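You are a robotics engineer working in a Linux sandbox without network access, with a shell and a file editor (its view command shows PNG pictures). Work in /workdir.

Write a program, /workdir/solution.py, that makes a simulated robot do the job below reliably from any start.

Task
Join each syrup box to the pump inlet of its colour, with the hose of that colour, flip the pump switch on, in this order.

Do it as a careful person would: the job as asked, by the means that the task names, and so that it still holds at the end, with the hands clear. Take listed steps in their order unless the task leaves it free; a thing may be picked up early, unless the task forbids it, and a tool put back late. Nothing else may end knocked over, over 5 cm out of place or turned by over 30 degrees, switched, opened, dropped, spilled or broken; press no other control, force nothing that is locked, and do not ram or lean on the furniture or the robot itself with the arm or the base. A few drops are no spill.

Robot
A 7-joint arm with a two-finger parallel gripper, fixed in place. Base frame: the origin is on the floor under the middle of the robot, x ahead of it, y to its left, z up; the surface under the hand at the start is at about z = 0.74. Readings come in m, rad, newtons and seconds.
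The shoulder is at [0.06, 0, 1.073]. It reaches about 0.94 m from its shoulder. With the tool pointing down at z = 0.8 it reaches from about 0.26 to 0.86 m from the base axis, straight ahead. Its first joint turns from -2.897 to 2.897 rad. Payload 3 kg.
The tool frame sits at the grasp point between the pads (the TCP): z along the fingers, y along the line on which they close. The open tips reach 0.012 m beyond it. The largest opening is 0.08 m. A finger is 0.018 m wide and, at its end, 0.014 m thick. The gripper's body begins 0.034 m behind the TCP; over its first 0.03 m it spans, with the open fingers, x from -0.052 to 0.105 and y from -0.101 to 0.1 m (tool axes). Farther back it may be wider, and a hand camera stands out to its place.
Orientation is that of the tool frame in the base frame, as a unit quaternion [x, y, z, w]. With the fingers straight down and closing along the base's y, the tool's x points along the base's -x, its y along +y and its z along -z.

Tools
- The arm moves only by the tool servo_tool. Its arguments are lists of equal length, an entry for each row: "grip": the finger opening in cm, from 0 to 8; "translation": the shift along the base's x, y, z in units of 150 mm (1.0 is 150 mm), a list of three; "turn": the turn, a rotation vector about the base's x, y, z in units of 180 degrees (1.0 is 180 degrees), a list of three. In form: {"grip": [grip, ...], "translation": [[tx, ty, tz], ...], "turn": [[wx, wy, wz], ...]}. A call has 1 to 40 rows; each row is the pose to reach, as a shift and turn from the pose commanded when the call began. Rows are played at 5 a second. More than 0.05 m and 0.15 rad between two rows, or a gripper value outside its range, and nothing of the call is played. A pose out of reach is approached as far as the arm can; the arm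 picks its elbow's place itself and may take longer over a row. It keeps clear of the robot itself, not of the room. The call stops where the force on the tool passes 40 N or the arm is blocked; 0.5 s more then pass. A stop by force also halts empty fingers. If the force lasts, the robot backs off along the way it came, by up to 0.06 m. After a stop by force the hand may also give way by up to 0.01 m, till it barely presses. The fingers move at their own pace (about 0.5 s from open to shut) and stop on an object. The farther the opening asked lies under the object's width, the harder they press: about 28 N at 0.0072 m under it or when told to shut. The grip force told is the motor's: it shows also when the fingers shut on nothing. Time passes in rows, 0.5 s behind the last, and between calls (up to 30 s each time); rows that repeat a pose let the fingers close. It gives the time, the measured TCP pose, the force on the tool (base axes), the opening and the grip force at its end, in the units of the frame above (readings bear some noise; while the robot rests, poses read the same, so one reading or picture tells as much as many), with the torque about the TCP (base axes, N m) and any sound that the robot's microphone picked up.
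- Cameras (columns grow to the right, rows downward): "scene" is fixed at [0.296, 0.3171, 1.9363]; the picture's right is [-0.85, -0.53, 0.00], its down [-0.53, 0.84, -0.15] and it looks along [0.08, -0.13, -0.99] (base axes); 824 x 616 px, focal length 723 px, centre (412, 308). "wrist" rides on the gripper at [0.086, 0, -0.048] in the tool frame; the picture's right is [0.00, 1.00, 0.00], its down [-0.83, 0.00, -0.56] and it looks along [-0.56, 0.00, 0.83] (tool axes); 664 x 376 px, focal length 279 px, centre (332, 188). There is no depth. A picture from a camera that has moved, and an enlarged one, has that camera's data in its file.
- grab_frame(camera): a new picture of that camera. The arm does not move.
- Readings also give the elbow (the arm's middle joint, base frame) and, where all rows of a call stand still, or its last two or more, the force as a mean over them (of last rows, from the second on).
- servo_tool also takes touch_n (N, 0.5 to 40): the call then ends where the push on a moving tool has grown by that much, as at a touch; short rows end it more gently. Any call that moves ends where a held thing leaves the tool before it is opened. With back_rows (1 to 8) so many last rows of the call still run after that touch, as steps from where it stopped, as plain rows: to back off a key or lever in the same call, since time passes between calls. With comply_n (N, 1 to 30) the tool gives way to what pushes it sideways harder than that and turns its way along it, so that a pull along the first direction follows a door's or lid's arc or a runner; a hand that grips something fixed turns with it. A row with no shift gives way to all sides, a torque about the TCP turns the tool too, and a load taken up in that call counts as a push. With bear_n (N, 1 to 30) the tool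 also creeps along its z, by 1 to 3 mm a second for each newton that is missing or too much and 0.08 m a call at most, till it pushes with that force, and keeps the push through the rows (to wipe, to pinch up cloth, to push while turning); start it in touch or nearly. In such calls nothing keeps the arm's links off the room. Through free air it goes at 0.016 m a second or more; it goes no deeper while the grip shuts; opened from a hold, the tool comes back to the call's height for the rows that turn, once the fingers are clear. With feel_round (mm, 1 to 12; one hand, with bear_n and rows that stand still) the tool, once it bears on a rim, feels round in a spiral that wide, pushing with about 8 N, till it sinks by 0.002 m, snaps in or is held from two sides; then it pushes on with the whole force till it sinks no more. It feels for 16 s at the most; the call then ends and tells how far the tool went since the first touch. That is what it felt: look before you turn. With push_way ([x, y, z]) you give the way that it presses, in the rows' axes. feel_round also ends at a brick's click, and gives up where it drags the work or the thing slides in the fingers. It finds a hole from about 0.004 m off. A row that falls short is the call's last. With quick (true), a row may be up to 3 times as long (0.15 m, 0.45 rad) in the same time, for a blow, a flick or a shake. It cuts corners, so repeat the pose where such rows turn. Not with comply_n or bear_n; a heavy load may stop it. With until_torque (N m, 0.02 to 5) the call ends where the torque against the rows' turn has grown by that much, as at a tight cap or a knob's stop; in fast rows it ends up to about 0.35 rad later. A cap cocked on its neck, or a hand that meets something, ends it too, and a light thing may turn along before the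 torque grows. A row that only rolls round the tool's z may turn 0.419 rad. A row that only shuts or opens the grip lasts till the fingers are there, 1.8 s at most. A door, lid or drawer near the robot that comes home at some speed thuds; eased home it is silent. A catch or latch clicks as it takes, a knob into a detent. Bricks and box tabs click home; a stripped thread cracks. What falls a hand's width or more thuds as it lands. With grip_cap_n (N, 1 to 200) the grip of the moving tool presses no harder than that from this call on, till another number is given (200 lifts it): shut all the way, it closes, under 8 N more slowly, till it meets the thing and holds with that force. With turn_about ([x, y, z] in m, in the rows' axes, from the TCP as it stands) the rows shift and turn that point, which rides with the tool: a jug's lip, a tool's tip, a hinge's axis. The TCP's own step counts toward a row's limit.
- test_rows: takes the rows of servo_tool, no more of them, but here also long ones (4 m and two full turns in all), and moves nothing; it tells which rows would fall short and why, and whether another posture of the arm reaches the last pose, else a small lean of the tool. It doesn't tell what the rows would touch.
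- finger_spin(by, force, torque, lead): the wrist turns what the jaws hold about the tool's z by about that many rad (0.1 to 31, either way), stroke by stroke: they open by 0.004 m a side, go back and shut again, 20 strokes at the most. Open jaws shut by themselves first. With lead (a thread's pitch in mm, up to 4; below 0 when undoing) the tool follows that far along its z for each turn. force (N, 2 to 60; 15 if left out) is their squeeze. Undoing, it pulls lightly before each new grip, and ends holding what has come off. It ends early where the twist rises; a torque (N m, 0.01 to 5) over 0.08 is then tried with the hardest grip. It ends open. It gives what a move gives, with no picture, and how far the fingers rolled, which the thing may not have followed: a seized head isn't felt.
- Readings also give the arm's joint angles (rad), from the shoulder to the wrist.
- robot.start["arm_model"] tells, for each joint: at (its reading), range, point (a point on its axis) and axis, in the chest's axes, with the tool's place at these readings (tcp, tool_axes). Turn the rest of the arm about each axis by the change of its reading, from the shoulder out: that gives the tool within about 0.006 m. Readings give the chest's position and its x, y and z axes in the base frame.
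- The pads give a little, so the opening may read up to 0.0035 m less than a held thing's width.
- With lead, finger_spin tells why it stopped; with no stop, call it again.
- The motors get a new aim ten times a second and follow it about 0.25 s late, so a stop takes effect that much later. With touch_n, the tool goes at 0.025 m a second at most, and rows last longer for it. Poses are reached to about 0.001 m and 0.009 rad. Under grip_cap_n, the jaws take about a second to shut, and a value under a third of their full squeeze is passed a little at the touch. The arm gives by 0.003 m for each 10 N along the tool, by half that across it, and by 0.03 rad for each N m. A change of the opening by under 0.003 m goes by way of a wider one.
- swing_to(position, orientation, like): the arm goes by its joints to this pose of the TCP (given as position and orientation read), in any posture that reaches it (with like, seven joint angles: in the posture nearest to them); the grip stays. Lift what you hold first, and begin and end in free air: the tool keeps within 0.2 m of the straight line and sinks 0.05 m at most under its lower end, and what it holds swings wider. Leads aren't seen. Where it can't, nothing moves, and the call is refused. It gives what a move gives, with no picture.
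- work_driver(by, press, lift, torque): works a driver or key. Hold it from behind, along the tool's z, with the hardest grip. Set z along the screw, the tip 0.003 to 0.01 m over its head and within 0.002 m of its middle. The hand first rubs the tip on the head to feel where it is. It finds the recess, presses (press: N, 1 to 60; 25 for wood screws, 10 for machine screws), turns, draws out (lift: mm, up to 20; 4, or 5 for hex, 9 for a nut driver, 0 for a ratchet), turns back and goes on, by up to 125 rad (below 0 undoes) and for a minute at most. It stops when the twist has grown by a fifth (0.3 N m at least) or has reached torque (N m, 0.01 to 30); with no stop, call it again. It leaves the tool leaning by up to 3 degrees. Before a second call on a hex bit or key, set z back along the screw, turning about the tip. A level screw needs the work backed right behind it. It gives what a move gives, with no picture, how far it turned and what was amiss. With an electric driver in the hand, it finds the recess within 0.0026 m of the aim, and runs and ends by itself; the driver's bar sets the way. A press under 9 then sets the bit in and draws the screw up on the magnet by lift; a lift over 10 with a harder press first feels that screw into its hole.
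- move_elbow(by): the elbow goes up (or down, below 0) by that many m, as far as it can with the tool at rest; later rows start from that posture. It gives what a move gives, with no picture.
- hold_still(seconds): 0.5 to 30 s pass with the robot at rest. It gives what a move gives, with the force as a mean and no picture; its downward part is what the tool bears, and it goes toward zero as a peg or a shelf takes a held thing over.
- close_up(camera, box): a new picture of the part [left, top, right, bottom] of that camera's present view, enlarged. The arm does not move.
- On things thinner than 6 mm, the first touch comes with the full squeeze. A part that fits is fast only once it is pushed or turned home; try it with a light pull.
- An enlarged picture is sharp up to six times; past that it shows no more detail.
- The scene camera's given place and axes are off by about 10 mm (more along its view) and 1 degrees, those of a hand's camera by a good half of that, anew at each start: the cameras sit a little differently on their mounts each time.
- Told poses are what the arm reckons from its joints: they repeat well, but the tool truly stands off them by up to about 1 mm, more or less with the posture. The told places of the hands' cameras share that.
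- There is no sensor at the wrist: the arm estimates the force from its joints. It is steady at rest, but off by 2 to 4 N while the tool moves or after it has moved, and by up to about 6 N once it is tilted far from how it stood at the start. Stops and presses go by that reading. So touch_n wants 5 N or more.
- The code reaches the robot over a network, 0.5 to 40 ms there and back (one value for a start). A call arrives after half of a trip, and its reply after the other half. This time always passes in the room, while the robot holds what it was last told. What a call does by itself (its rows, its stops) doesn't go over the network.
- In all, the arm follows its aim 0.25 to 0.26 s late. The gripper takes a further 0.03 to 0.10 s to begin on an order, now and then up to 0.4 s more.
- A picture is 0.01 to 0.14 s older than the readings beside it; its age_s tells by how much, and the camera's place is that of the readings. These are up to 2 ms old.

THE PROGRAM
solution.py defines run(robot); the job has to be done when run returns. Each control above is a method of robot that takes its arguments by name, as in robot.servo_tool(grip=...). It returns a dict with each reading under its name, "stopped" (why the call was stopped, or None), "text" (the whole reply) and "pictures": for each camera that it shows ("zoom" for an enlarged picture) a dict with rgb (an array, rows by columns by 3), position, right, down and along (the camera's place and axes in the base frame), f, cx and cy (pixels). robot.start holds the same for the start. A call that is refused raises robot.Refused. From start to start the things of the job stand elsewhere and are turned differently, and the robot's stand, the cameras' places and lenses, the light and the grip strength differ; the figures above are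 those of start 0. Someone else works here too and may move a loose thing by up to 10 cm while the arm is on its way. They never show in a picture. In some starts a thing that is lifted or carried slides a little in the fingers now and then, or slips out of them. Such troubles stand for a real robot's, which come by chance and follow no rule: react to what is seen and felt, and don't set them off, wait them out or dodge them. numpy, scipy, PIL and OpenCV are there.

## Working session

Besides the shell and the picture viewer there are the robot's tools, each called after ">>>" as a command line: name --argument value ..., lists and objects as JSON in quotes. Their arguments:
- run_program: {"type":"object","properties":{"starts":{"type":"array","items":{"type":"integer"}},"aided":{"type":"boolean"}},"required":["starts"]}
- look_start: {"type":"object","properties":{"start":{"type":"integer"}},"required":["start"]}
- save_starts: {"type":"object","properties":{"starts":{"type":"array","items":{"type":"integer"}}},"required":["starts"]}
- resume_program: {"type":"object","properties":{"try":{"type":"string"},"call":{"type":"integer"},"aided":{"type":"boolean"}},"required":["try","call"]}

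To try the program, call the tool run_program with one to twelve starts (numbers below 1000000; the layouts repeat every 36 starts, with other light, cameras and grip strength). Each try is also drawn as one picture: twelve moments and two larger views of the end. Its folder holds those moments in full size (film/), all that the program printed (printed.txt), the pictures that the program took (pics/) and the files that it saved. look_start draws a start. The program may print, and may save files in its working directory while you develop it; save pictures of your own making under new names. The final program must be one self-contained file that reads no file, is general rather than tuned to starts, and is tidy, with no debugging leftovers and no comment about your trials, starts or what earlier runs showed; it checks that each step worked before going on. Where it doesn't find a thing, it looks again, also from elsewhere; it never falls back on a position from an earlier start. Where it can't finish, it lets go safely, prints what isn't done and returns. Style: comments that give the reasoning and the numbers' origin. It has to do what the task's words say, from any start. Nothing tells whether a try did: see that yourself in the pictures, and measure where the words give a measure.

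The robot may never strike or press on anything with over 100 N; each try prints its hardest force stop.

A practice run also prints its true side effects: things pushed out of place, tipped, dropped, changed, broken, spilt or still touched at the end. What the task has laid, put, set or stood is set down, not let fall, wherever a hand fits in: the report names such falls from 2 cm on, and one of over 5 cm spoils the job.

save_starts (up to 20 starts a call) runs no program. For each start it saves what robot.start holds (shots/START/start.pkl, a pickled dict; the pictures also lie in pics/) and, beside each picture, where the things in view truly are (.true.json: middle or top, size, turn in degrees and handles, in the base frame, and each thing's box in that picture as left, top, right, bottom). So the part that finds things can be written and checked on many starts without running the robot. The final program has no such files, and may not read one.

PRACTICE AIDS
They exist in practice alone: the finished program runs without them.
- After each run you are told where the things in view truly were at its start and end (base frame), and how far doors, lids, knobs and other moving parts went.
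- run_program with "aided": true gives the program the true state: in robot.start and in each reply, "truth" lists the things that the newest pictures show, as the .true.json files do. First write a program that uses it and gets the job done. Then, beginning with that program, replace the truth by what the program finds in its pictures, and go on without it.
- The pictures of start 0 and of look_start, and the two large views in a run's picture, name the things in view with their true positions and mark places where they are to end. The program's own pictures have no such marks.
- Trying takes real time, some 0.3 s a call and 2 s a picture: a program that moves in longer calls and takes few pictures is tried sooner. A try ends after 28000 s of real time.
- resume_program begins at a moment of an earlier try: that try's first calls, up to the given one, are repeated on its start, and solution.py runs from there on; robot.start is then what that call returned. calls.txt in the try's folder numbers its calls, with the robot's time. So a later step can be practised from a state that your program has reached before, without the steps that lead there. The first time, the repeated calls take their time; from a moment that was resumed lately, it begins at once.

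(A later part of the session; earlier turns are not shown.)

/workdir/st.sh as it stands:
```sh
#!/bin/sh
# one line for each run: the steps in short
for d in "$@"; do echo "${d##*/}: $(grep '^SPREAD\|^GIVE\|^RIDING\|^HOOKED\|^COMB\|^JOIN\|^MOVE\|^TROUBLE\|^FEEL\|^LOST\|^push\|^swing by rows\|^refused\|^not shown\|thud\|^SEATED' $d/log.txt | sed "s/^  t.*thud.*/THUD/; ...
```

>>> run_program --starts '[60,61,62,63,64,67,68,70,71,38]'

```text
start 60: the program ran to its end; ended at 2445 s after 1797 calls; force stops 2, the hardest at 40 N; side effects: none; picture: runs/039_start60/film.png
truly, at the start (base frame, m): brown hose middle [0.532, 0.462, 0.744]; brown hose plug middle [0.544, 0.64, 0.748], turned -2.0 degrees; brown hose plug middle [0.528, 0.284, 0.748], turned 178.0 degrees; orange hose middle [0.588, -0.049, 0.744]; orange hose plug middle [0.587, 0.129, 0.748], turned 2.0 degrees; orange hose plug middle [0.596, -0.227, 0.748], turned -179.0 degrees; red hose middle [0.629, 0.462, 0.744]; red hose plug middle [0.623, 0.639, 0.748], turned 3.0 degrees; red hose plug middle [0.642, 0.284, 0.748], turned -177.0 degrees; green hose middle [0.488, -0.111, 0.748]; green hose plug middle [0.515, 0.062, 0.749], turned -13.0 degrees; green hose plug middle [0.502, -0.286, 0.748], turned -171.0 degrees; blue hose middle [0.604, 0.356, 0.75]; blue hose plug middle [0.582, 0.533, 0.748], turned 9.0 degrees; blue hose plug middle [0.635, 0.181, 0.748], turned -172.0 degrees; yellow hose middle [0.446, -0.04, 0.744]
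truly, at the end (base frame, m): brown hose middle [0.577, 0.294, 0.778]; brown hose plug middle [0.662, 0.412, 0.785], turned -88.0 degrees; brown hose plug middle [0.652, 0.17, 0.785], turned -93.0 degrees; orange hose middle [0.574, 0.006, 0.77]; orange hose plug middle [0.652, 0.128, 0.785], turned -89.0 degrees; orange hose plug middle [0.661, -0.116, 0.785], turned -90.0 degrees; red hose middle [0.578, 0.376, 0.772]; red hose plug middle [0.662, 0.501, 0.785], turned -89.0 degrees; red hose plug middle [0.653, 0.25, 0.785], turned -93.0 degrees; green hose middle [0.58, -0.071, 0.768]; green hose plug middle [0.649, 0.049, 0.785], turned -91.0 degrees; green hose plug middle [0.653, -0.214, 0.785], turned -109.0 degrees; blue hose middle [0.556, 0.278, 0.775]; blue hose plug middle [0.662, 0.322, 0.784], turned -90.0 degrees; blue hose plug middle [0.652, 0.209, 0.784], turned -91.0 degrees; yellow hose middle [0.571, 0.036, 0.773]
All six hoses are joined and the pump is on.
{'snap': 16, 'pop': 3, 'thud': 1, 'pop, thud': 1, 'click': 1}

start 61: the program ran to its end; ended at 970 s after 658 calls; force stops 0; side effects: none; picture: runs/039_start61/film.png
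truly, at the start (base frame, m): brown hose middle [0.498, 0.406, 0.744]; brown hose plug middle [0.521, 0.583, 0.748], turned -6.0 degrees; brown hose plug middle [0.482, 0.229, 0.748], turned 174.0 degrees; orange hose middle [0.622, -0.144, 0.744]; orange hose plug middle [0.636, 0.034, 0.748], turned -3.0 degrees; orange hose plug middle [0.615, -0.321, 0.748], turned 177.0 degrees; red hose middle [0.556, 0.403, 0.746]; red hose plug middle [0.566, 0.58, 0.748], turned -4.0 degrees; red hose plug middle [0.563, 0.225, 0.748], turned -178.0 degrees; green hose middle [0.494, -0.103, 0.744]; green hose plug middle [0.482, 0.075, 0.748], turned 5.0 degrees; green hose plug middle [0.514, -0.28, 0.748], turned -175.0 degrees; blue hose middle [0.6, 0.325, 0.744]; blue hose plug middle [0.596, 0.504, 0.748], turned 1.0 degrees; blue hose plug middle [0.618, 0.148, 0.748], turned -175.0 degrees; yellow hose middle [0.564, -0.03, 0.744]
truly, at the end (base frame, m): brown hose middle [0.58, 0.291, 0.776]; brown hose plug middle [0.663, 0.412, 0.785], turned -89.0 degrees; brown hose plug middle [0.662, 0.171, 0.785], turned -92.0 degrees; orange hose middle [0.58, 0.009, 0.774]; orange hose plug middle [0.662, 0.129, 0.785], turned -88.0 degrees; orange hose plug middle [0.662, -0.111, 0.785], turned -92.0 degrees; red hose middle [0.577, 0.373, 0.771]; red hose plug middle [0.649, 0.506, 0.785], turned -80.0 degrees; red hose plug middle [0.663, 0.251, 0.785], turned -92.0 degrees; green hose middle [0.584, -0.076, 0.771]; green hose plug middle [0.662, 0.049, 0.785], turned -88.0 degrees; green hose plug middle [0.662, -0.201, 0.785], turned -91.0 degrees; blue hose middle [0.562, 0.271, 0.768]; blue hose plug middle [0.663, 0.322, 0.785], turned -89.0 degrees;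 blue hose plug middle [0.663, 0.21, 0.785], turned -91.0 degrees; yellow hose middle [0.561, 0.032, 0.769]
All six hoses are joined and the pump is on.
{'snap': 12, 'click': 1}

start 62: the program ran to its end; ended at 1146 s after 767 calls; force stops 0; side effects: none; picture: runs/039_start62/film.png
truly, at the start (base frame, m): brown hose middle [0.485, 0.332, 0.744]; brown hose plug middle [0.479, 0.51, 0.748], turned 3.0 degrees; brown hose plug middle [0.499, 0.154, 0.748], turned -177.0 degrees; orange hose middle [0.65, -0.196, 0.744]; orange hose plug middle [0.626, -0.015, 0.748], turned 18.0 degrees; orange hose plug middle [0.733, -0.354, 0.748], turned -162.0 degrees; red hose middle [0.55, 0.356, 0.744]; red hose plug middle [0.54, 0.533, 0.748], turned 5.0 degrees; red hose plug middle [0.568, 0.178, 0.748], turned -175.0 degrees; green hose middle [0.494, -0.181, 0.744]; green hose plug middle [0.514, -0.004, 0.748], turned -5.0 degrees; green hose plug middle [0.482, -0.358, 0.748], turned 175.0 degrees; blue hose middle [0.625, 0.309, 0.744]; blue hose plug middle [0.613, 0.487, 0.748], turned 5.0 degrees; blue hose plug middle [0.643, 0.132, 0.748], turned -175.0 degrees; yellow hose middle [0.546, -0.044, 0.744]
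truly, at the end (base frame, m): brown hose middle [0.581, 0.241, 0.775]; brown hose plug middle [0.662, 0.362, 0.785], turned -88.0 degrees; brown hose plug middle [0.663, 0.121, 0.785], turned -92.0 degrees; orange hose middle [0.578, -0.053, 0.772]; orange hose plug middle [0.662, 0.079, 0.785], turned -88.0 degrees; orange hose plug middle [0.663, -0.161, 0.785], turned -92.0 degrees; red hose middle [0.582, 0.326, 0.772]; red hose plug middle [0.655, 0.454, 0.785], turned -88.0 degrees; red hose plug middle [0.663, 0.2, 0.785], turned -91.0 degrees; green hose middle [0.593, -0.117, 0.771]; green hose plug middle [0.662, -0.001, 0.785], turned -88.0 degrees; green hose plug middle [0.663, -0.252, 0.785], turned -92.0 degrees; blue hose middle [0.56, 0.218, 0.77]; blue hose plug middle [0.662, 0.272, 0.785], turned -90.0 degrees; blue hose plug middle [0.662, 0.16, 0.785], turned -91.0 degrees; yellow hose middle [0.562, -0.018, 0.773]
All six hoses are joined and the pump is on.
{'snap': 12, 'click': 1}

start 63: the program ran to its end; ended at 1081 s after 738 calls; force stops 0; side effects: none; picture: runs/039_start63/film.png
truly, at the start (base frame, m): brown hose middle [0.553, -0.061, 0.744]; brown hose plug middle [0.697, 0.045, 0.748], turned -52.0 degrees; brown hose plug middle [0.415, -0.172, 0.748], turned 128.0 degrees; orange hose middle [0.311, -0.441, 0.744]; orange hose plug middle [0.472, -0.351, 0.748], turned -47.0 degrees; orange hose plug middle [0.211, -0.594, 0.748], turned 133.0 degrees; red hose middle [0.606, -0.081, 0.744]; red hose plug middle [0.746, 0.029, 0.748], turned -51.0 degrees; red hose plug middle [0.471, -0.197, 0.748], turned 129.0 degrees; green hose middle [0.262, -0.369, 0.744]; green hose plug middle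 [0.389, -0.244, 0.748], turned -44.0 degrees; green hose plug middle [0.14, -0.498, 0.748], turned 136.0 degrees; blue hose middle [0.639, -0.173, 0.744]; blue hose plug middle [0.752, -0.035, 0.748], turned -38.0 degrees; blue hose plug middle [0.531, -0.315, 0.748], turned 142.0 degrees; yellow hose middle [0.296, -0.535, 0.744]
truly, at the end (base frame, m): brown hose middle [0.583, -0.171, 0.774]; brown hose plug middle [0.723, -0.142, 0.785], turned -133.0 degrees; brown hose plug middle [0.554, -0.312, 0.785], turned -137.0 degrees; orange hose middle [0.373, -0.376, 0.774]; orange hose plug middle [0.523, -0.341, 0.785], turned -132.0 degrees; orange hose plug middle [0.354, -0.512, 0.785], turned -137.0 degrees; red hose middle [0.641, -0.127, 0.764]; red hose plug middle [0.785, -0.068, 0.785], turned -117.0 degrees; red hose plug middle [0.61, -0.257, 0.785], turned -135.0 degrees; green hose middle [0.34, -0.42, 0.782]; green hose plug middle [0.469, -0.398, 0.785], turned -136.0 degrees; green hose plug middle [0.291, -0.575, 0.785], turned -138.0 degrees; blue hose middle [0.582, -0.158, 0.771]; blue hose plug middle [0.661, -0.204, 0.785], turned -138.0 degrees; blue hose plug middle [0.582, -0.285, 0.785], turned -136.0 degrees; yellow hose middle [0.378, -0.348, 0.773]
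All six hoses are joined and the pump is on.
{'snap': 12, 'click': 1}

start 64: the program ran to its end; ended at 1188 s after 802 calls; force stops 0; side effects: none; picture: runs/039_start64/film.png
truly, at the start (base frame, m): brown hose middle [0.444, 0.479, 0.744]; brown hose plug middle [0.441, 0.657, 0.748], turned 2.0 degrees; brown hose plug middle [0.454, 0.301, 0.748], turned -178.0 degrees; orange hose middle [0.558, -0.043, 0.744]; orange hose plug middle [0.575, 0.134, 0.748], turned -5.0 degrees; orange hose plug middle [0.547, -0.221, 0.748], turned 175.0 degrees; red hose middle [0.539, 0.503, 0.746]; red hose plug middle [0.506, 0.68, 0.748], turned 14.0 degrees; red hose plug middle [0.595, 0.335, 0.748], turned -166.0 degrees; green hose middle [0.454, -0.101, 0.746]; green hose plug middle [0.457, 0.077, 0.748], turned 1.0 degrees; green hose plug middle [0.466, -0.28, 0.748], turned -179.0 degrees; blue hose middle [0.526, 0.419, 0.744]; blue hose plug middle [0.545, 0.596, 0.748], turned -5.0 degrees; blue hose plug middle [0.514, 0.241, 0.748], turned 175.0 degrees; yellow hose middle [0.478, 0.018, 0.744]
truly, at the end (base frame, m): brown hose middle [0.53, 0.341, 0.777]; brown hose plug middle [0.613, 0.462, 0.785], turned -89.0 degrees; brown hose plug middle [0.612, 0.22, 0.785], turned -91.0 degrees; orange hose middle [0.534, 0.058, 0.779]; orange hose plug middle [0.612, 0.18, 0.785], turned -89.0 degrees; orange hose plug middle [0.613, -0.061, 0.785], turned -91.0 degrees; red hose middle [0.531, 0.426, 0.77]; red hose plug middle [0.612, 0.551, 0.785], turned -89.0 degrees; red hose plug middle [0.611, 0.301, 0.785], turned -92.0 degrees; green hose middle [0.536, -0.017, 0.772]; green hose plug middle [0.612, 0.099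, 0.785], turned -88.0 degrees; green hose plug middle [0.598, -0.155, 0.785], turned -98.0 degrees; blue hose middle [0.511, 0.32, 0.767]; blue hose plug middle [0.613, 0.372, 0.785], turned -89.0 degrees; blue hose plug middle [0.613, 0.26, 0.785], turned -91.0 degrees; yellow hose middle [0.509, 0.083, 0.775]
All six hoses are joined and the pump is on.
{'snap': 12, 'click': 1}

start 67: the program ran to its end; ended at 1124 s after 799 calls; force stops 0; side effects: none; picture: runs/039_start67/film.png
truly, at the start (base frame, m): brown hose middle [0.05, 0.608, 0.744]; brown hose plug middle [-0.066, 0.742, 0.748], turned 42.0 degrees; brown hose plug middle [0.173, 0.478, 0.748], turned -138.0 degrees; orange hose middle [0.508, 0.344, 0.744]; orange hose plug middle [0.375, 0.462, 0.748], turned 50.0 degrees; orange hose plug middle [0.646, 0.232, 0.748], turned -130.0 degrees; red hose middle [0.142, 0.647, 0.744]; red hose plug middle [0.012, 0.77, 0.748], turned 48.0 degrees; red hose plug middle [0.276, 0.53, 0.748], turned -132.0 degrees; green hose middle [0.334, 0.368, 0.745]; green hose plug middle [0.231, 0.511, 0.748], turned 35.0 degrees; green hose plug middle [0.453, 0.237, 0.748], turned -137.0 degrees; blue hose middle [0.162, 0.687, 0.744]; blue hose plug middle [0.03, 0.806, 0.748], turned 49.0 degrees; blue hose plug middle [0.299, 0.572, 0.748], turned -131.0 degrees; yellow hose middle [0.422, 0.301, 0.747]
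truly, at the end (base frame, m): brown hose middle [0.205, 0.617, 0.775]; brown hose plug middle [0.178, 0.759, 0.785], turned -43.0 degrees; brown hose plug middle [0.348, 0.589, 0.785], turned -47.0 degrees; orange hose middle [0.405, 0.414, 0.775]; orange hose plug middle [0.376, 0.559, 0.785], turned -43.0 degrees; orange hose plug middle [0.547, 0.389, 0.785], turned -46.0 degrees; red hose middle [0.147, 0.679, 0.77]; red hose plug middle [0.114, 0.823, 0.785], turned -43.0 degrees; red hose plug middle [0.291, 0.645, 0.785], turned -47.0 degrees; green hose middle [0.478, 0.376, 0.765]; green hose plug middle [0.433, 0.504, 0.785], turned -44.0 degrees; green hose plug middle [0.61, 0.326, 0.785], turned -47.0 degrees; blue hose middle [0.2, 0.595, 0.77]; blue hose plug middle [0.24, 0.695, 0.784], turned -45.0 degrees; blue hose plug middle [0.318, 0.615, 0.784], turned -45.0 degrees; yellow hose middle [0.421, 0.404, 0.771]
All six hoses are joined and the pump is on.
{'snap': 12, 'thud': 1, 'click': 1}

start 68: the program ran to its end; ended at 1089 s after 803 calls; force stops 0; side effects: none; picture: runs/039_start68/film.png
truly, at the start (base frame, m): brown hose middle [0.381, 0.377, 0.744]; brown hose plug middle [0.366, 0.555, 0.748], turned 6.0 degrees; brown hose plug middle [0.402, 0.201, 0.748], turned -174.0 degrees; orange hose middle [0.505, -0.154, 0.744]; orange hose plug middle [0.505, 0.024, 0.748], turned 1.0 degrees; orange hose plug middle [0.512, -0.332, 0.748], turned -179.0 degrees; red hose middle [0.525, 0.387, 0.747]; red hose plug middle [0.537, 0.565, 0.748], turned 1.0 degrees; red hose plug middle [0.545, 0.209, 0.748], turned -179.0 degrees; green hose middle [0.415, -0.166, 0.744]; green hose plug middle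 [0.416, 0.012, 0.748], turned 1.0 degrees; green hose plug middle [0.421, -0.344, 0.748], turned -179.0 degrees; blue hose middle [0.492, 0.307, 0.744]; blue hose plug middle [0.5, 0.485, 0.748], turned -1.0 degrees; blue hose plug middle [0.491, 0.129, 0.748], turned 179.0 degrees; yellow hose middle [0.469, -0.168, 0.744]
truly, at the end (base frame, m): brown hose middle [0.483, 0.241, 0.779]; brown hose plug middle [0.562, 0.361, 0.785], turned -88.0 degrees; brown hose plug middle [0.563, 0.121, 0.785], turned -92.0 degrees; orange hose middle [0.479, -0.042, 0.779]; orange hose plug middle [0.561, 0.079, 0.785], turned -88.0 degrees; orange hose plug middle [0.562, -0.162, 0.785], turned -91.0 degrees; red hose middle [0.471, 0.322, 0.774]; red hose plug middle [0.543, 0.456, 0.785], turned -86.0 degrees; red hose plug middle [0.562, 0.2, 0.785], turned -91.0 degrees; green hose middle [0.487, -0.129, 0.776]; green hose plug middle [0.563, -0.001, 0.785], turned -88.0 degrees; green hose plug middle [0.56, -0.273, 0.784], turned -109.0 degrees; blue hose middle [0.458, 0.218, 0.776]; blue hose plug middle [0.563, 0.272, 0.785], turned -90.0 degrees; blue hose plug middle [0.562, 0.16, 0.785], turned -91.0 degrees; yellow hose middle [0.461, -0.016, 0.765]
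All six hoses are joined and the pump is on.
{'snap': 12, 'click': 1}

start 70: the program ran to its end; ended at 893 s after 632 calls; force stops 0; side effects: none; picture: runs/039_start70/film.png
truly, at the start (base frame, m): brown hose middle [0.563, 0.091, 0.744]; brown hose plug middle [0.7, 0.204, 0.748], turned -50.0 degrees; brown hose plug middle [0.43, -0.028, 0.748], turned 131.0 degrees; orange hose middle [0.324, -0.327, 0.744]; orange hose plug middle [0.442, -0.194, 0.748], turned -41.0 degrees; orange hose plug middle [0.21, -0.465, 0.748], turned 139.0 degrees; red hose middle [0.651, 0.094, 0.744]; red hose plug middle [0.781, 0.219, 0.748], turned -44.0 degrees; red hose plug middle [0.519, -0.028, 0.748], turned 130.0 degrees; green hose middle [0.234, -0.251, 0.744]; green hose plug middle [0.368, -0.135, 0.748], turned -48.0 degrees; green hose plug middle [0.104, -0.373, 0.748], turned 132.0 degrees; blue hose middle [0.633, -0.012, 0.744]; blue hose plug middle [0.753, 0.118, 0.748], turned -41.0 degrees; blue hose plug middle [0.519, -0.146, 0.748], turned 138.0 degrees; yellow hose middle [0.313, -0.262, 0.744]
truly, at the end (base frame, m): brown hose middle [0.581, -0.027, 0.777]; brown hose plug middle [0.724, 0.0, 0.785], turned -134.0 degrees; brown hose plug middle [0.554, -0.171, 0.785], turned -137.0 degrees; orange hose middle [0.381, -0.228, 0.779]; orange hose plug middle [0.525, -0.2, 0.785], turned -133.0 degrees; orange hose plug middle [0.354, -0.371, 0.785], turned -135.0 degrees; red hose middle [0.642, 0.031, 0.772]; red hose plug middle [0.788, 0.063, 0.785], turned -134.0 degrees; red hose plug middle [0.61, -0.114, 0.785], turned -137.0 degrees; green hose middle [0.321, -0.28, 0.777]; green hose plug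 middle [0.468, -0.257, 0.785], turned -133.0 degrees; green hose plug middle [0.28, -0.433, 0.785], turned -143.0 degrees; blue hose middle [0.549, -0.032, 0.767]; blue hose plug middle [0.66, -0.064, 0.785], turned -134.0 degrees; blue hose plug middle [0.582, -0.143, 0.785], turned -136.0 degrees; yellow hose middle [0.376, -0.218, 0.775]
All six hoses are joined and the pump is on.
{'snap': 12, 'click': 1}

start 71: the program ran to its end; ended at 1210 s after 867 calls; force stops 0; side effects: none; picture: runs/039_start71/film.png
truly, at the start (base frame, m): brown hose middle [0.395, 0.437, 0.744]; brown hose plug middle [0.408, 0.615, 0.748], turned -3.0 degrees; brown hose plug middle [0.389, 0.26, 0.748], turned 177.0 degrees; orange hose middle [0.499, 0.003, 0.744]; orange hose plug middle [0.513, 0.181, 0.748], turned -3.0 degrees; orange hose plug middle [0.493, -0.175, 0.748], turned 177.0 degrees; red hose middle [0.454, 0.447, 0.744]; red hose plug middle [0.453, 0.625, 0.748], turned 1.0 degrees; red hose plug middle [0.461, 0.269, 0.748], turned -179.0 degrees; green hose middle [0.4, -0.066, 0.744]; green hose plug middle [0.386, 0.111, 0.748], turned 5.0 degrees; green hose plug middle [0.42, -0.243, 0.748], turned -175.0 degrees; blue hose middle [0.497, 0.471, 0.744]; blue hose plug middle [0.498, 0.649, 0.748], turned 1.0 degrees; blue hose plug middle [0.503, 0.293, 0.748], turned -179.0 degrees; yellow hose middle [0.457, -0.089, 0.745]
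truly, at the end (base frame, m): brown hose middle [0.481, 0.34, 0.775]; brown hose plug middle [0.562, 0.461, 0.785], turned -88.0 degrees; brown hose plug middle [0.562, 0.22, 0.785], turned -91.0 degrees; orange hose middle [0.479, 0.055, 0.783]; orange hose plug middle [0.563, 0.179, 0.785], turned -88.0 degrees; orange hose plug middle [0.563, -0.061, 0.785], turned -92.0 degrees; red hose middle [0.483, 0.427, 0.772]; red hose plug middle [0.563, 0.551, 0.785], turned -89.0 degrees; red hose plug middle [0.562, 0.301, 0.785], turned -92.0 degrees; green hose middle [0.502, -0.018, 0.769]; green hose plug middle [0.563, 0.1, 0.785], turned -89.0 degrees; green hose plug middle [0.557, -0.152, 0.785], turned -110.0 degrees; blue hose middle [0.46, 0.315, 0.77]; blue hose plug middle [0.562, 0.372, 0.785], turned -90.0 degrees; blue hose plug middle [0.563, 0.26, 0.785], turned -91.0 degrees; yellow hose middle [0.482, 0.042, 0.781]
All six hoses are joined and the pump is on.
{'snap': 12, 'click': 1}

start 38: the program ran to its end; ended at 951 s after 2560 calls; force stops 0; side effects: none; picture: runs/039_start38/film.png
truly, at the start (base frame, m): brown hose middle [0.076, 0.498, 0.744]; brown hose plug middle [-0.05, 0.624, 0.748], turned 46.0 degrees; brown hose plug middle [0.207, 0.377, 0.748], turned -134.0 degrees; orange hose middle [0.449, 0.244, 0.748]; orange hose plug middle [0.325, 0.372, 0.749], turned 41.0 degrees; orange hose plug middle [0.588, 0.135, 0.748], turned -127.0 degrees; red hose middle [0.069, 0.591, 0.744]; red hose plug middle [-0.056, 0.719, 0.748], turned 45.0 degrees; red hose plug middle [0.198, 0.469, 0.748], turned -135.0 degrees; green hose middle [0.375, 0.165, 0.744]; green hose plug middle [0.239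, 0.281, 0.748], turned 51.0 degrees; green hose plug middle [0.515, 0.055, 0.748], turned -129.0 degrees; blue hose middle [0.098, 0.638, 0.744]; blue hose plug middle [-0.032, 0.76, 0.748], turned 48.0 degrees; blue hose plug middle [0.233, 0.522, 0.748], turned -132.0 degrees; yellow hose middle [0.366, 0.273, 0.745]
truly, at the end (base frame, m): brown hose middle [0.17, 0.511, 0.776]; brown hose plug middle [0.141, 0.653, 0.785], turned -43.0 degrees; brown hose plug middle [0.313, 0.483, 0.785], turned -47.0 degrees; orange hose middle [0.368, 0.31, 0.772]; orange hose plug middle [0.342, 0.454, 0.785], turned -43.0 degrees; orange hose plug middle [0.512, 0.283, 0.785], turned -47.0 degrees; red hose middle [0.109, 0.573, 0.772]; red hose plug middle [0.069, 0.718, 0.785], turned -43.0 degrees; red hose plug middle [0.256, 0.539, 0.785], turned -47.0 degrees; green hose middle [0.426, 0.25, 0.776]; green hose plug middle [0.398, 0.397, 0.785], turned -43.0 degrees; green hose plug middle [0.573, 0.206, 0.784], turned -56.0 degrees; blue hose middle [0.174, 0.474, 0.775]; blue hose plug middle [0.205, 0.59, 0.785], turned -45.0 degrees; blue hose plug middle [0.285, 0.511, 0.785], turned -45.0 degrees; yellow hose middle [0.337, 0.317, 0.767]
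All six hoses are joined and the pump is on.
{'snap': 12, 'click': 1}
```

```bash
cd /workdir && ./st.sh runs/039_start*; grep -n 'pop\|thud\|40 N\|passed' runs/039_start60/log.txt runs/039_start67/log.txt | sed 's/ q \[[^]]*\]//' | cut -c1-260; awk '{print $3}' runs/039_start38/calls.txt | sort | uniq -c; grep -c refused runs/039_start*/log.txt
```

```text
039_start38: refused push Jgre.i+ Jbro.i+ mred.i Jred.i+ mblu.i mblu.i Jblu.i+ myel.i Jyel.i+ Jora.i+ Jora.b rows+ Jyel.b+ mgre.b Jgre.b+ mbro.b Jbro.b+ mblu.b spread spread spread [down on sth] mblu.b spread spread spread [down on sth] mblu.b mblu.b Jblu.b+ Jred.b+ 
039_start60: push Jyel.i FEEL [the plug did not latch] Jgre.i+ Jbro.i+ mblu.i Jblu.i+ mred.i mred.i Jred.i+ mora.i Jora.i+ myel.i myel.i Jyel.i+ myel.b Jyel.b FEEL [the plug did not latch] Jora.b+ myel.b [the hose was held down] RIDING HOOKED myel.b [the hose was held down] mgre.b Jgre.b+ myel.b spread spread spread [down on sth] THUD not shown ('green', 'box') not shown ('green', 'inlet') LOST ('green', 'inlet') not shown ('orange', 'inlet') LOST ('orange', 'inlet') Jgre.i push [the plug is not where it was seen] Jgre.i FEEL+ mred.b Jred.b+ mblu.b mblu.b mbro.b mbro.b [the fingers did not close on the hose alone] mbro.b Jbro.b+ mblu.b Jblu.b+ not shown ('green', 'inlet') LOST ('green', 'inlet') mgre.i [the hose was held down] THUD mgre.i [the hose was held down] HOOKED HOOKED HOOKED HOOKED HOOKED mgre.i Jgre.i [the plug is not where it was seen] mgre.i [the fingers did not close on the hose alone] mgre.i Jgre.i+ mora.i [the hose was held down] mora.i [the hose was held down] mora.i [the hose was held down] mora.i [the hose was held down] myel.b spread spread spread [down on sth] myel.b [the hose was held down] RIDING HOOKED mora.i [the hose was held down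] myel.b [the hose was held down] mora.i [the hose was held down] myel.b spread [the hose was held down] HOOKED mora.i [the fingers did not close on the hose alone] myel.b spread spread spread [down on sth] mora.i [the hose was held down] myel.b spread spread spread [down on sth] mora.i spread spread spread [down on sth] myel.b spread spread [the hose was held down] mora.i Jora.i [the plug is not where it was seen] Jora.i [the plug is not where it was seen] myel.b spread spread spread [down on sth] Jyel.b FEEL+ Jora.i [the plug is not where it was seen] Jora.i [the plug is not where it was seen] mora.i Jora.i+ 
039_start61: push Jgre.i+ Jyel.i+ Jbro.i+ Jred.i+ mblu.i mblu.i Jblu.i FEEL+ mora.i mora.i mora.i Jora.i+ mora.b Jora.b+ mgre.b Jgre.b+ myel.b Jyel.b+ mred.b Jred.b+ mblu.b Jblu.b+ mbro.b Jbro.b+ 
039_start62: Jyel.i+ Jbro.i+ Jred.i+ mblu.i Jblu.i+ mgre.i mgre.i mgre.i mora.i mora.i Jora.i+ mgre.i mgre.i Jgre.b+ mgre.i Jgre.i+ myel.b mora.b Jora.b+ myel.b Jyel.b+ mblu.b mblu.b mbro.b Jbro.b+ mred.b Jblu.b+ mred.b Jred.b+ 
039_start63: Jgre.i+ Jbro.i+ mred.i Jred.i+ mblu.i Jblu.i+ mora.i mora.i Jora.i+ myel.i myel.i Jyel.i+ myel.b [the hose was held down] mora.b Jora.b+ myel.b HOOKED myel.b myel.b Jyel.b+ mgre.b mgre.b Jgre.b+ mbro.b Jbro.b+ mblu.b spread Jred.b+ Jblu.b+ 
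039_start64: [the inlets do not fit one pump] [the inlets do not fit one pump] push Jyel.i+ Jbro.i+ mblu.i Jblu.i+ mred.i Jred.i+ mgre.i mgre.i mora.i Jora.i+ mgre.i mgre.i Jgre.b+ myel.b mora.b mora.b mgre.i Jgre.i+ mora.b Jora.b+ Jyel.b+ mred.b [the fingers did not close on the hose alone] mred.b Jred.b+ mblu.b mblu.b Jblu.b+ mbro.b Jbro.b+ 
039_start67: Jgre.i+ Jyel.i FEEL+ Jbro.i+ mred.i Jred.i+ mblu.i Jblu.i+ mora.i Jora.i+ mora.b spread spread spread [down on sth] mora.b Jgre.b+ Jyel.b+ mora.b [the fingers did not close on the hose alone] mora.b Jora.b+ mbro.b Jbro.b+ mblu.b spread mblu.b spread spread spread [down on sth] mblu.b spread Jred.b+ mblu.b mblu.b HOOKED THUD mblu.b HOOKED HOOKED mblu.b Jblu.b+ 
039_start68: push Jgre.i+ Jbro.i+ mblu.i Jblu.i+ mred.i mred.i Jred.i+ myel.i Jyel.i+ mora.i mora.i Jora.i+ Jyel.b+ mora.b spread spread spread [down on sth] mora.b Jora.b+ Jgre.b+ mbro.b Jbro.b+ mred.b spread spread spread [down on sth] mred.b spread spread spread [down on sth] mred.b spread spread spread [down on sth] mred.b spread spread spread [down on sth] mred.b GIVE Jblu.b+ mred.b Jred.b+ 
039_start70: Jgre.i+ Jyel.i+ Jbro.i+ Jred.i+ mblu.i Jblu.i+ mora.i mora.i Jora.i+ mora.b spread spread spread [down on sth] mora.b spread Jora.b+ Jyel.b+ mgre.b [a pose is out of reach] mgre.b Jgre.b+ mred.b Jred.b+ mblu.b Jblu.b+ mbro.b Jbro.b+ 
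039_start71: Jgre.i+ Jbro.i+ Jred.i+ mblu.i Jblu.i+ myel.i myel.i Jyel.i+ mora.i Jora.i+ mora.b spread mgre.b spread spread spread [down on sth] Jgre.b+ mora.b spread spread spread [down on sth] mora.b spread spread spread [down on sth] Jyel.b+ Jora.b+ mblu.b mblu.b mbro.b Jbro.b+ mred.b [the fingers did not close on the hose alone] mred.b [the fingers did not close on the hose alone] mred.b [the fingers did not close on the hose alone] mred.b spread spread spread [down on sth] mblu.b spread spread spread [down on sth] mred.b Jred.b+ mblu.b Jblu.b+ 
runs/039_start60/log.txt:734:  t859.2 [0.5318, -0.0551, 0.9364] [106.8, -0.2, 0.4] F [3.5, -4.1, -3.1] w 0.0261  pop 
runs/039_start60/log.txt:736:  t862.6 [0.5054, 0.0102, 1.0298] [-0.0, -13.0, 0.0] F [1.7, -0.4, -2.2] w 0.0257  thud 
runs/039_start60/log.txt:1150:  t1385.2 [0.6027, 0.0351, 0.8472] [20.1, 24.8, 0.3] F [0.0, -1.4, 0.2] w 0.0053 stopped in row 1: the force on the tool passed its limit at 40 N (the readi pop, thud 
runs/039_start60/log.txt:1489:  t1765.0 [0.5989, -0.0311, 0.78] [26.0, 24.6, -0.0] F [2.1, 0.4, -0.6] w 0.0059 stopped in row 1: the force on the tool passed its limit at 40 N (the readi pop 
runs/039_start60/log.txt:1849:  t2148.2 [0.6018, 0.1387, 0.8023] [21.8, 5.5, 0.1] F [1.3, -1.1, -0.9] w 0.0053  pop 
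runs/039_start67/log.txt:810:  t948.6 [0.129, 0.5923, 0.9402] [72.2, 0.0, 0.4] F [1.4, -1.6, -1.1] w 0.0602  thud 
    662 s
runs/039_start38/log.txt:1898
runs/039_start60/log.txt:0
runs/039_start61/log.txt:0
runs/039_start62/log.txt:0
runs/039_start63/log.txt:0
runs/039_start64/log.txt:0
runs/039_start67/log.txt:0
runs/039_start68/log.txt:0
runs/039_start70/log.txt:0
runs/039_start71/log.txt:0
```

```bash
cd /workdir && grep -h '^cal' runs/039_start*/log.txt runs/035*/log.txt runs/031*/log.txt | cut -c1-170; echo; sed -n 1,40p runs/039_start64/log.txt | sed 's/ q \[[^]]*\]//' | cut -c1-150 | grep -v '^swing'; ls runs/039_start64/pics | head -30; echo; grep -n -v refused runs/039_start38/log.txt | sed -n 1,30p | cut -c1-190; grep refused runs/039_start38/log.txt | sort | uniq -c | sort -rn | head -5
```

```text
cal 23 [-0.   0.2 -1.5] [0.13 0.04 0.38] [0.33690846 0.47716724 0.78545955] 0.093276481218936 [166. 146. 123.]
cal 24 [ 5.4 -3.2  4.1] [ 0.1  -0.34  0.01] [ 0.67564944  0.15035838 -0.00256652] 0.09400046585471192 [171.5 169.  160. ]
cal 24 [-0.8 -5.9 -0.7] [ 0.48 -0.38  0.4 ] [ 0.67506101  0.14966739 -0.00129638] 0.08868965827742506 [183.  161.  134.5]
cal 22 [-6.7  1.6 -4.3] [-0.04  0.4  -0.45] [0.675685   0.10078626 0.00366929] 0.1197566295167863 [158. 152. 129.]
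cal 24 [ -0.9  -2.4 -11. ] [ 0.25 -0.35  0.15] [ 0.54779006 -0.33617255 -0.78652247] 0.11550345130705106 [198. 177. 156.]
cal 22 [12.3 -9.1 20.2] [-2.16  0.52 15.12] [ 0.61827211  0.20371429 -0.33624501] 3.250114233824205 [133. 130. 116.]
cal 24 [ 4.6  4.6 19.7] [ 0.31  0.04 11.27] [ 0.61567205  0.19978938 -0.25559447] 3.4949629251541303 [133. 130. 116.]
cal 21 [ -2.3   1.4 -19.8] [ 0.38 -0.86 -0.11] [ 0.62575516  0.20059975 -0.00334965] 0.09044195576110842 [133. 130. 116.]
cal 23 [-0.5  4.7  0.7] [-0.28  0.19 -0.15] [0.37162596 0.58280232 0.79204402] 0.13398206776576732 [154. 154. 142.]
cal 24 [-0.6  0.3  2.8] [-0.1   0.16 -0.16] [5.76288137e-01 1.00117654e-01 3.42038317e-04] 0.12648919304754022 [154. 145. 129.]
cal 23 [-2.8 -0.5 -0.7] [-0.25 -0.1  -0.21] [ 0.54726606 -0.19527319 -0.78497908] 0.09006630274262586 [149. 139. 119.]
cal 24 [ 6.1 -2.4 10.6] [ 0.38  0.41 -0.25] [0.57487696 0.20005919 0.00280064] 0.07256255384699167 [148. 134. 121.]
cal 22 [ 2.4  2.5 -6.2] [ 0.26 -0.57  0.14] [0.52412077 0.30005173 0.00529081] 0.0768303507219445 [166. 155. 135.]
cal 23 [-3.8  1.4 -4.8] [-0.15  0.06  0.58] [6.24380299e-01 1.49443167e-01 2.75261714e-04] 0.1568746328489308 [191. 173. 146.]
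cal 24 [-1.   0.9 -3.4] [ 0.02  0.26 -0.55] [ 0.67520544  0.14997388 -0.00067739] 0.06773638508945391 [156. 144. 120.]
cal 24 [-4.5  4.5  5.1] [ 0.95 -0.11 -0.08] [0.57651355 0.25183518 0.00195532] 0.12349156003321499 [177.  167.5 154. ]
cal 24 [ 3.7 -3.2  3. ] [-0.33 -0.41 -0.23] [ 0.51264134 -0.30072122 -0.78268381] 0.14058181799558173 [175. 156. 137.]
cal 23 [1.1 2.7 5. ] [-0.67 -0.61  0.05] [ 0.57564266  0.10060281 -0.00199272] 0.11997306060021473 [189. 178. 157.]
cal 23 [ -2.4  -1.3 -10.3] [ 0.11 -0.19 -0.34] [0.62524958 0.14964981 0.00258152] 0.20385218634226543 [160. 150. 130.]
cal 23 [2.4 3.  0.5] [ 0.08 -0.02 -0.13] [0.3347149  0.54895269 0.78662719] 0.10433112611884285 [151. 144. 131.]
cal 23 [ 3.8  2.6 -4.3] [-0.65  0.55  0.33] [ 0.52435099  0.30024709 -0.00486922] 0.18611185695633325 [160. 148. 131.]
cal 22 [ 4.4  1.7 -4.8] [-0.8   0.45  0.21] [ 0.52408681  0.30056372 -0.00102343] 0.19197485771328335 [160. 148. 131.]
cal 23 [ 3.2  2.4 -4.4] [-0.74  0.65  0.1 ] [0.52445172 0.30057888 0.00118612] 0.15046653641687635 [160. 148. 131.]
cal 24 [ 9.8  5.6 -4.2] [0.32 0.51 0.66] [0.62522542 0.24973472 0.00228641] 0.10561977509652293 [150. 145. 141.]
cal 24 [-0.7 -3.8 -3.6] [ 0.14 -0.05 -0.33] [0.33645754 0.54856866 0.78802217] 0.08886883585556074 [177. 162. 142.]
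cal 22 [-2.5  1.7 16.5] [ 0.59 -0.1   0.47] [0.30028169 0.58364196 0.78429471] 0.11375893086148103 [193.5 179.  160.5]
cal 24 [ 2.8  3.6 12.2] [-0.09 -0.48  0.26] [0.30116128 0.51289633 0.78269977] 0.09148400036538933 [168.  155.  126.5]
cal 24 [-5.6 -0.2 -7.8] [ 0.23  0.2  -0.38] [0.37156791 0.51195662 0.78710795] 0.15061232573315014 [172. 160. 139.]
cal 23 [-0.9  3.1  4.8] [ 0.18 -0.28  0.06] [0.5253763  0.15058025 0.00165365] 0.0646718378421434 [189.5 180.5 157. ]
cal 24 [-10.   -0.4   5.7] [ 0.22  0.39 -0.69] [0.52519479 0.15002522 0.00415356] 0.14294863897705914 [150. 127.  99.]

  t1.0 [0.4904, -0.1394, 1.1723] [0.1, 0.2, 0.1] F [0.9, -0.5, 0.0] w 0.0264   
  t6.5 [0.56, 0.2016, 0.9701] [-1.9, -15.1, 0.2] F [-1.0, -0.1, 0.2] w 0.0264   
  t9.2 [0.5068, 0.1047, 0.9503] [38.1, 5.0, 0.2] F [-0.1, -0.6, 1.4] w 0.0264   
  t12.7 [0.5138, 0.3043, 0.9495] [-42.0, 4.9, -0.2] F [-0.6, -0.7, 0.7] w 0.0264   
  t14.5 [0.5298, 0.2033, 0.9407] [-2.1, 15.1, 0.2] F [0.5, -0.2, 0.7] w 0.0264   
  t15.6 [0.5306, 0.2037, 0.8599] [-2.3, 15.1, 0.1] F [-1.5, -0.3, 0.8] w 0.0264   
cal 22 [12.3 -9.1 20.2] [-2.16  0.52 15.12] [ 0.61827211  0.20371429 -0.33624501] 3.250114233824205 [133. 130. 116.]
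TROUBLE the inlets do not fit one pump
  t16.9 [0.5304, 0.2037, 0.8599] [-2.3, 15.1, 0.1] F [-1.2, 0.1, -0.6] w 0.0264   
  t17.6 [0.5303, 0.2037, 0.8598] [-2.3, 15.1, 0.1] F [-1.7, 0.2, -0.4] w 0.0264   
  t21.9 [0.5298, 0.203, 0.9403] [-2.3, 15.1, 0.2] F [1.2, -0.5, 0.7] w 0.0264   
  t23.7 [0.5608, 0.2268, 0.9697] [-1.9, -15.2, -0.1] F [-0.3, -0.5, 0.3] w 0.0264   
  t25.6 [0.507, 0.1282, 0.9501] [38.0, 5.2, 0.0] F [-0.5, 0.1, 0.6] w 0.0264   
  t29.0 [0.514, 0.3283, 0.9497] [-41.7, 4.9, -0.2] F [-0.7, -1.7, -0.1] w 0.0264   
  t30.8 [0.5313, 0.2274, 0.9403] [-1.7, 14.9, -0.1] F [1.2, -0.3, 1.5] w 0.0264   
  t32.0 [0.5307, 0.2279, 0.86] [-2.0, 14.8, -0.1] F [-0.6, -1.1, 1.5] w 0.0264   
cal 24 [ 4.6  4.6 19.7] [ 0.31  0.04 11.27] [ 0.61567205  0.19978938 -0.25559447] 3.4949629251541303 [133. 130. 116.]
TROUBLE the inlets do not fit one pump
  t33.1 [0.5306, 0.2277, 0.8602] [-1.9, 14.8, -0.1] F [-0.7, -2.0, 1.9] w 0.0264   
  t33.8 [0.5306, 0.2277, 0.8602] [-1.9, 14.8, -0.1] F [-0.8, -2.1, 1.4] w 0.0264   
  t37.4 [0.5307, 0.227, 0.9403] [-1.8, 14.8, 0.0] F [-1.6, -0.4, 1.7] w 0.0264   
  t39.1 [0.5582, 0.1664, 0.9698] [-2.0, -14.9, -0.0] F [-0.9, -0.6, 0.0] w 0.0264   
  t41.1 [0.505, 0.0685, 0.9499] [38.0, 5.1, 0.1] F [0.7, 0.2, -0.3] w 0.0264   
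  t44.7 [0.5118, 0.2684, 0.9496] [-41.9, 5.0, -0.3] F [0.4, -1.1, 0.3] w 0.0264   
  t46.6 [0.5293, 0.1676, 0.9405] [-2.2, 15.1, 0.1] F [0.4, -0.4, 0.3] w 0.0264   
  t47.7 [0.5289, 0.1674, 0.8602] [-2.0, 14.9, -0.1] F [-0.6, 0.2, 1.0] w 0.0264   
cal 21 [ -2.3   1.4 -19.8] [ 0.38 -0.86 -0.11] [ 0.62575516  0.20059975 -0.00334965] 0.09044195576110842 [133. 130. 116.]
  t49.1 [0.5287, 0.1673, 0.9398] [-1.8, 14.9, 0.0] F [0.4, -0.6, -1.0] w 0.0264   
000_scene.json
000_scene.png
000_wrist.json
000_wrist.png
004_wrist.json
004_wrist.png
005_zoom.json
005_zoom.png
007_zoom.json
007_zoom.png
010_zoom.json
010_zoom.png
013_zoom.json
013_zoom.png
019_zoom.json
019_zoom.png
021_zoom.json
021_zoom.png
024_zoom.json
024_zoom.png
027_zoom.json
027_zoom.png
033_zoom.json
033_zoom.png
035_zoom.json
035_zoom.png
038_zoom.json
038_zoom.png
041_zoom.json
041_zoom.png

1:  t1.0 [-0.1183, 0.3659, 1.2115] [-0.1, -0.0, 0.0] F [-0.9, -0.1, 0.4] w 0.0256 q [0.9, -0.8, 0.8, 2.2, 0.5, 1.6, 1.5]   
2:swing [1.1 0.  0.  2.3 0.1 1.1 0.3] margin 0.78
209:  t7.5 [-0.1233, 0.3932, 1.2438] [15.8, 4.5, 8.3] F [0.9, 0.2, -0.5] w 0.0256 q [0.9, -0.8, 0.8, 2.1, 0.5, 1.5, 1.3]   
301:  t9.8 [-0.1151, 0.3582, 1.1869] [40.3, 11.0, -3.1] F [2.4, 0.6, 0.0] w 0.0256 q [1.1, -0.8, 0.8, 2.3, 0.3, 1.4, 1.0]   
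315:rise
317:  t10.8 [-0.1148, 0.3586, 1.2172] [40.1, 11.4, -2.3] F [0.8, -0.5, -0.4] w 0.0256 q [1.1, -0.8, 0.7, 2.2, 0.3, 1.5, 1.0]   
573:  t14.8 [-0.1155, 0.3808, 1.2302] [47.8, 13.0, 0.8] F [0.2, 0.2, 0.3] w 0.0256 q [1.1, -0.7, 0.7, 2.2, 0.3, 1.4, 0.8]   
685:rise
688:  t17.0 [-0.1151, 0.3819, 1.2452] [47.9, 13.6, 1.0] F [3.0, 0.4, -1.1] w 0.0256 q [1.1, -0.7, 0.7, 2.1, 0.3, 1.4, 0.8]   
1185:rise
1308:  t25.9 [-0.1197, 0.3004, 1.1693] [75.8, -2.0, -27.6] F [1.9, -0.7, 0.0] w 0.0256 q [1.5, -0.5, 0.6, 2.2, -0.1, 1.7, 0.7]   
1619:  t30.6 [-0.1363, 0.2984, 1.1712] [74.7, -6.3, -25.5] F [2.6, -0.5, 0.0] w 0.0256 q [1.5, -0.4, 0.6, 2.2, -0.0, 1.8, 0.8]   
1667:rise
1669:  t32.0 [-0.1362, 0.298, 1.2016] [74.5, -5.6, -25.0] F [1.7, -1.2, -1.1] w 0.0256 q [1.5, -0.5, 0.6, 2.1, 0.0, 1.8, 0.7]   
1781:  t34.1 [-0.1431, 0.2847, 1.2062] [79.2, -8.0, -24.6] F [1.2, -0.3, -0.3] w 0.0256 q [1.5, -0.5, 0.6, 2.1, 0.0, 1.8, 0.7]   
1892:  t36.3 [-0.1549, 0.3092, 1.2105] [75.5, -5.1, -17.2] F [1.3, 0.4, 0.8] w 0.0256 q [1.4, -0.5, 0.6, 2.1, 0.1, 1.7, 0.7]   
1915:  t42.7 [-0.0513, 0.2637, 1.2132] [76.2, 20.8, 15.7] F [1.2, -0.1, 0.3] w 0.0256 q [1.6, -1.2, 0.2, 2.7, 0.4, 1.2, 0.4]   
1916:  t45.5 [0.27, 0.4211, 0.9694] [44.1, -15.3, -0.0] F [1.4, -2.3, -0.3] w 0.0256 q [1.1, 0.0, 0.0, 2.3, 0.1, 1.1, 0.3]   
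1917:swing [ 0.9 -0.3 -0.   2.8  0.1  0.6 -0.6] margin 0.28
1918:  t47.6 [0.3029, 0.3147, 0.9498] [83.8, 5.1, 0.0] F [1.4, 0.2, 0.5] w 0.0256 q [0.9, -0.3, -0.0, 2.8, 0.1, 0.6, -0.6]   
1919:swing [ 1.4 -0.1  0.   2.5 -0.1  0.7  1.4] margin 0.55
1920:  t51.1 [0.1639, 0.4585, 0.95] [3.9, 5.2, -0.3] F [1.1, 0.4, 0.3] w 0.0256 q [1.2, -0.1, 0.2, 2.5, -0.1, 0.7, 1.4]   
1921:swing [ 1.1 -0.2  0.   2.7 -0.3  0.3  0.6] margin 0.31
1922:  t53.1 [0.2481, 0.4005, 0.9401] [44.0, 15.0, 0.3] F [1.1, 2.6, -1.0] w 0.0256 q [1.1, -0.2, 0.0, 2.7, -0.3, 0.3, 0.6]   
1923:  t54.3 [0.2481, 0.4003, 0.86] [44.2, 14.9, 0.0] F [2.1, 1.0, 1.8] w 0.0256 q [1.1, 0.1, -0.0, 2.7, -0.6, 0.1, 0.9]   
1924:cal 23 [-0.   0.2 -1.5] [0.13 0.04 0.38] [0.33690846 0.47716724 0.78545955] 0.093276481218936 [166. 146. 123.]
1925:  t55.7 [0.2477, 0.4006, 0.9403] [44.2, 14.9, 0.1] F [-1.0, 1.6, -1.3] w 0.0256 q [1.1, -0.2, 0.1, 2.7, -0.2, 0.3, 0.6]   
1926:swing [ 1.6  0.2 -0.   2.2 -0.2  0.6  0.9] margin 0.84
1927:  t57.3 [0.0676, 0.5758, 0.9502] [45.0, 10.0, -0.1] F [3.2, 1.0, 0.1] w 0.0256 q [1.6, 0.2, -0.0, 2.2, -0.2, 0.6, 0.9]   
1928:box blue 60 [0.0004 0.1722] yaw 0.3 med 0.08
    121 refused [1.08 0.04 0.   2.26 0.09 1.09 0.26]
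      2 refused [1.3  0.01 0.18 2.07 0.21 1.47 0.59]
      2 refused [1.23 0.02 0.12 2.14 0.17 1.34 0.48]
      2 refused [1.15 0.03 0.06 2.2  0.13 1.22 0.37]
      2 refused [1.14 0.01 0.   2.21 0.08 1.13 0.3 ]
```

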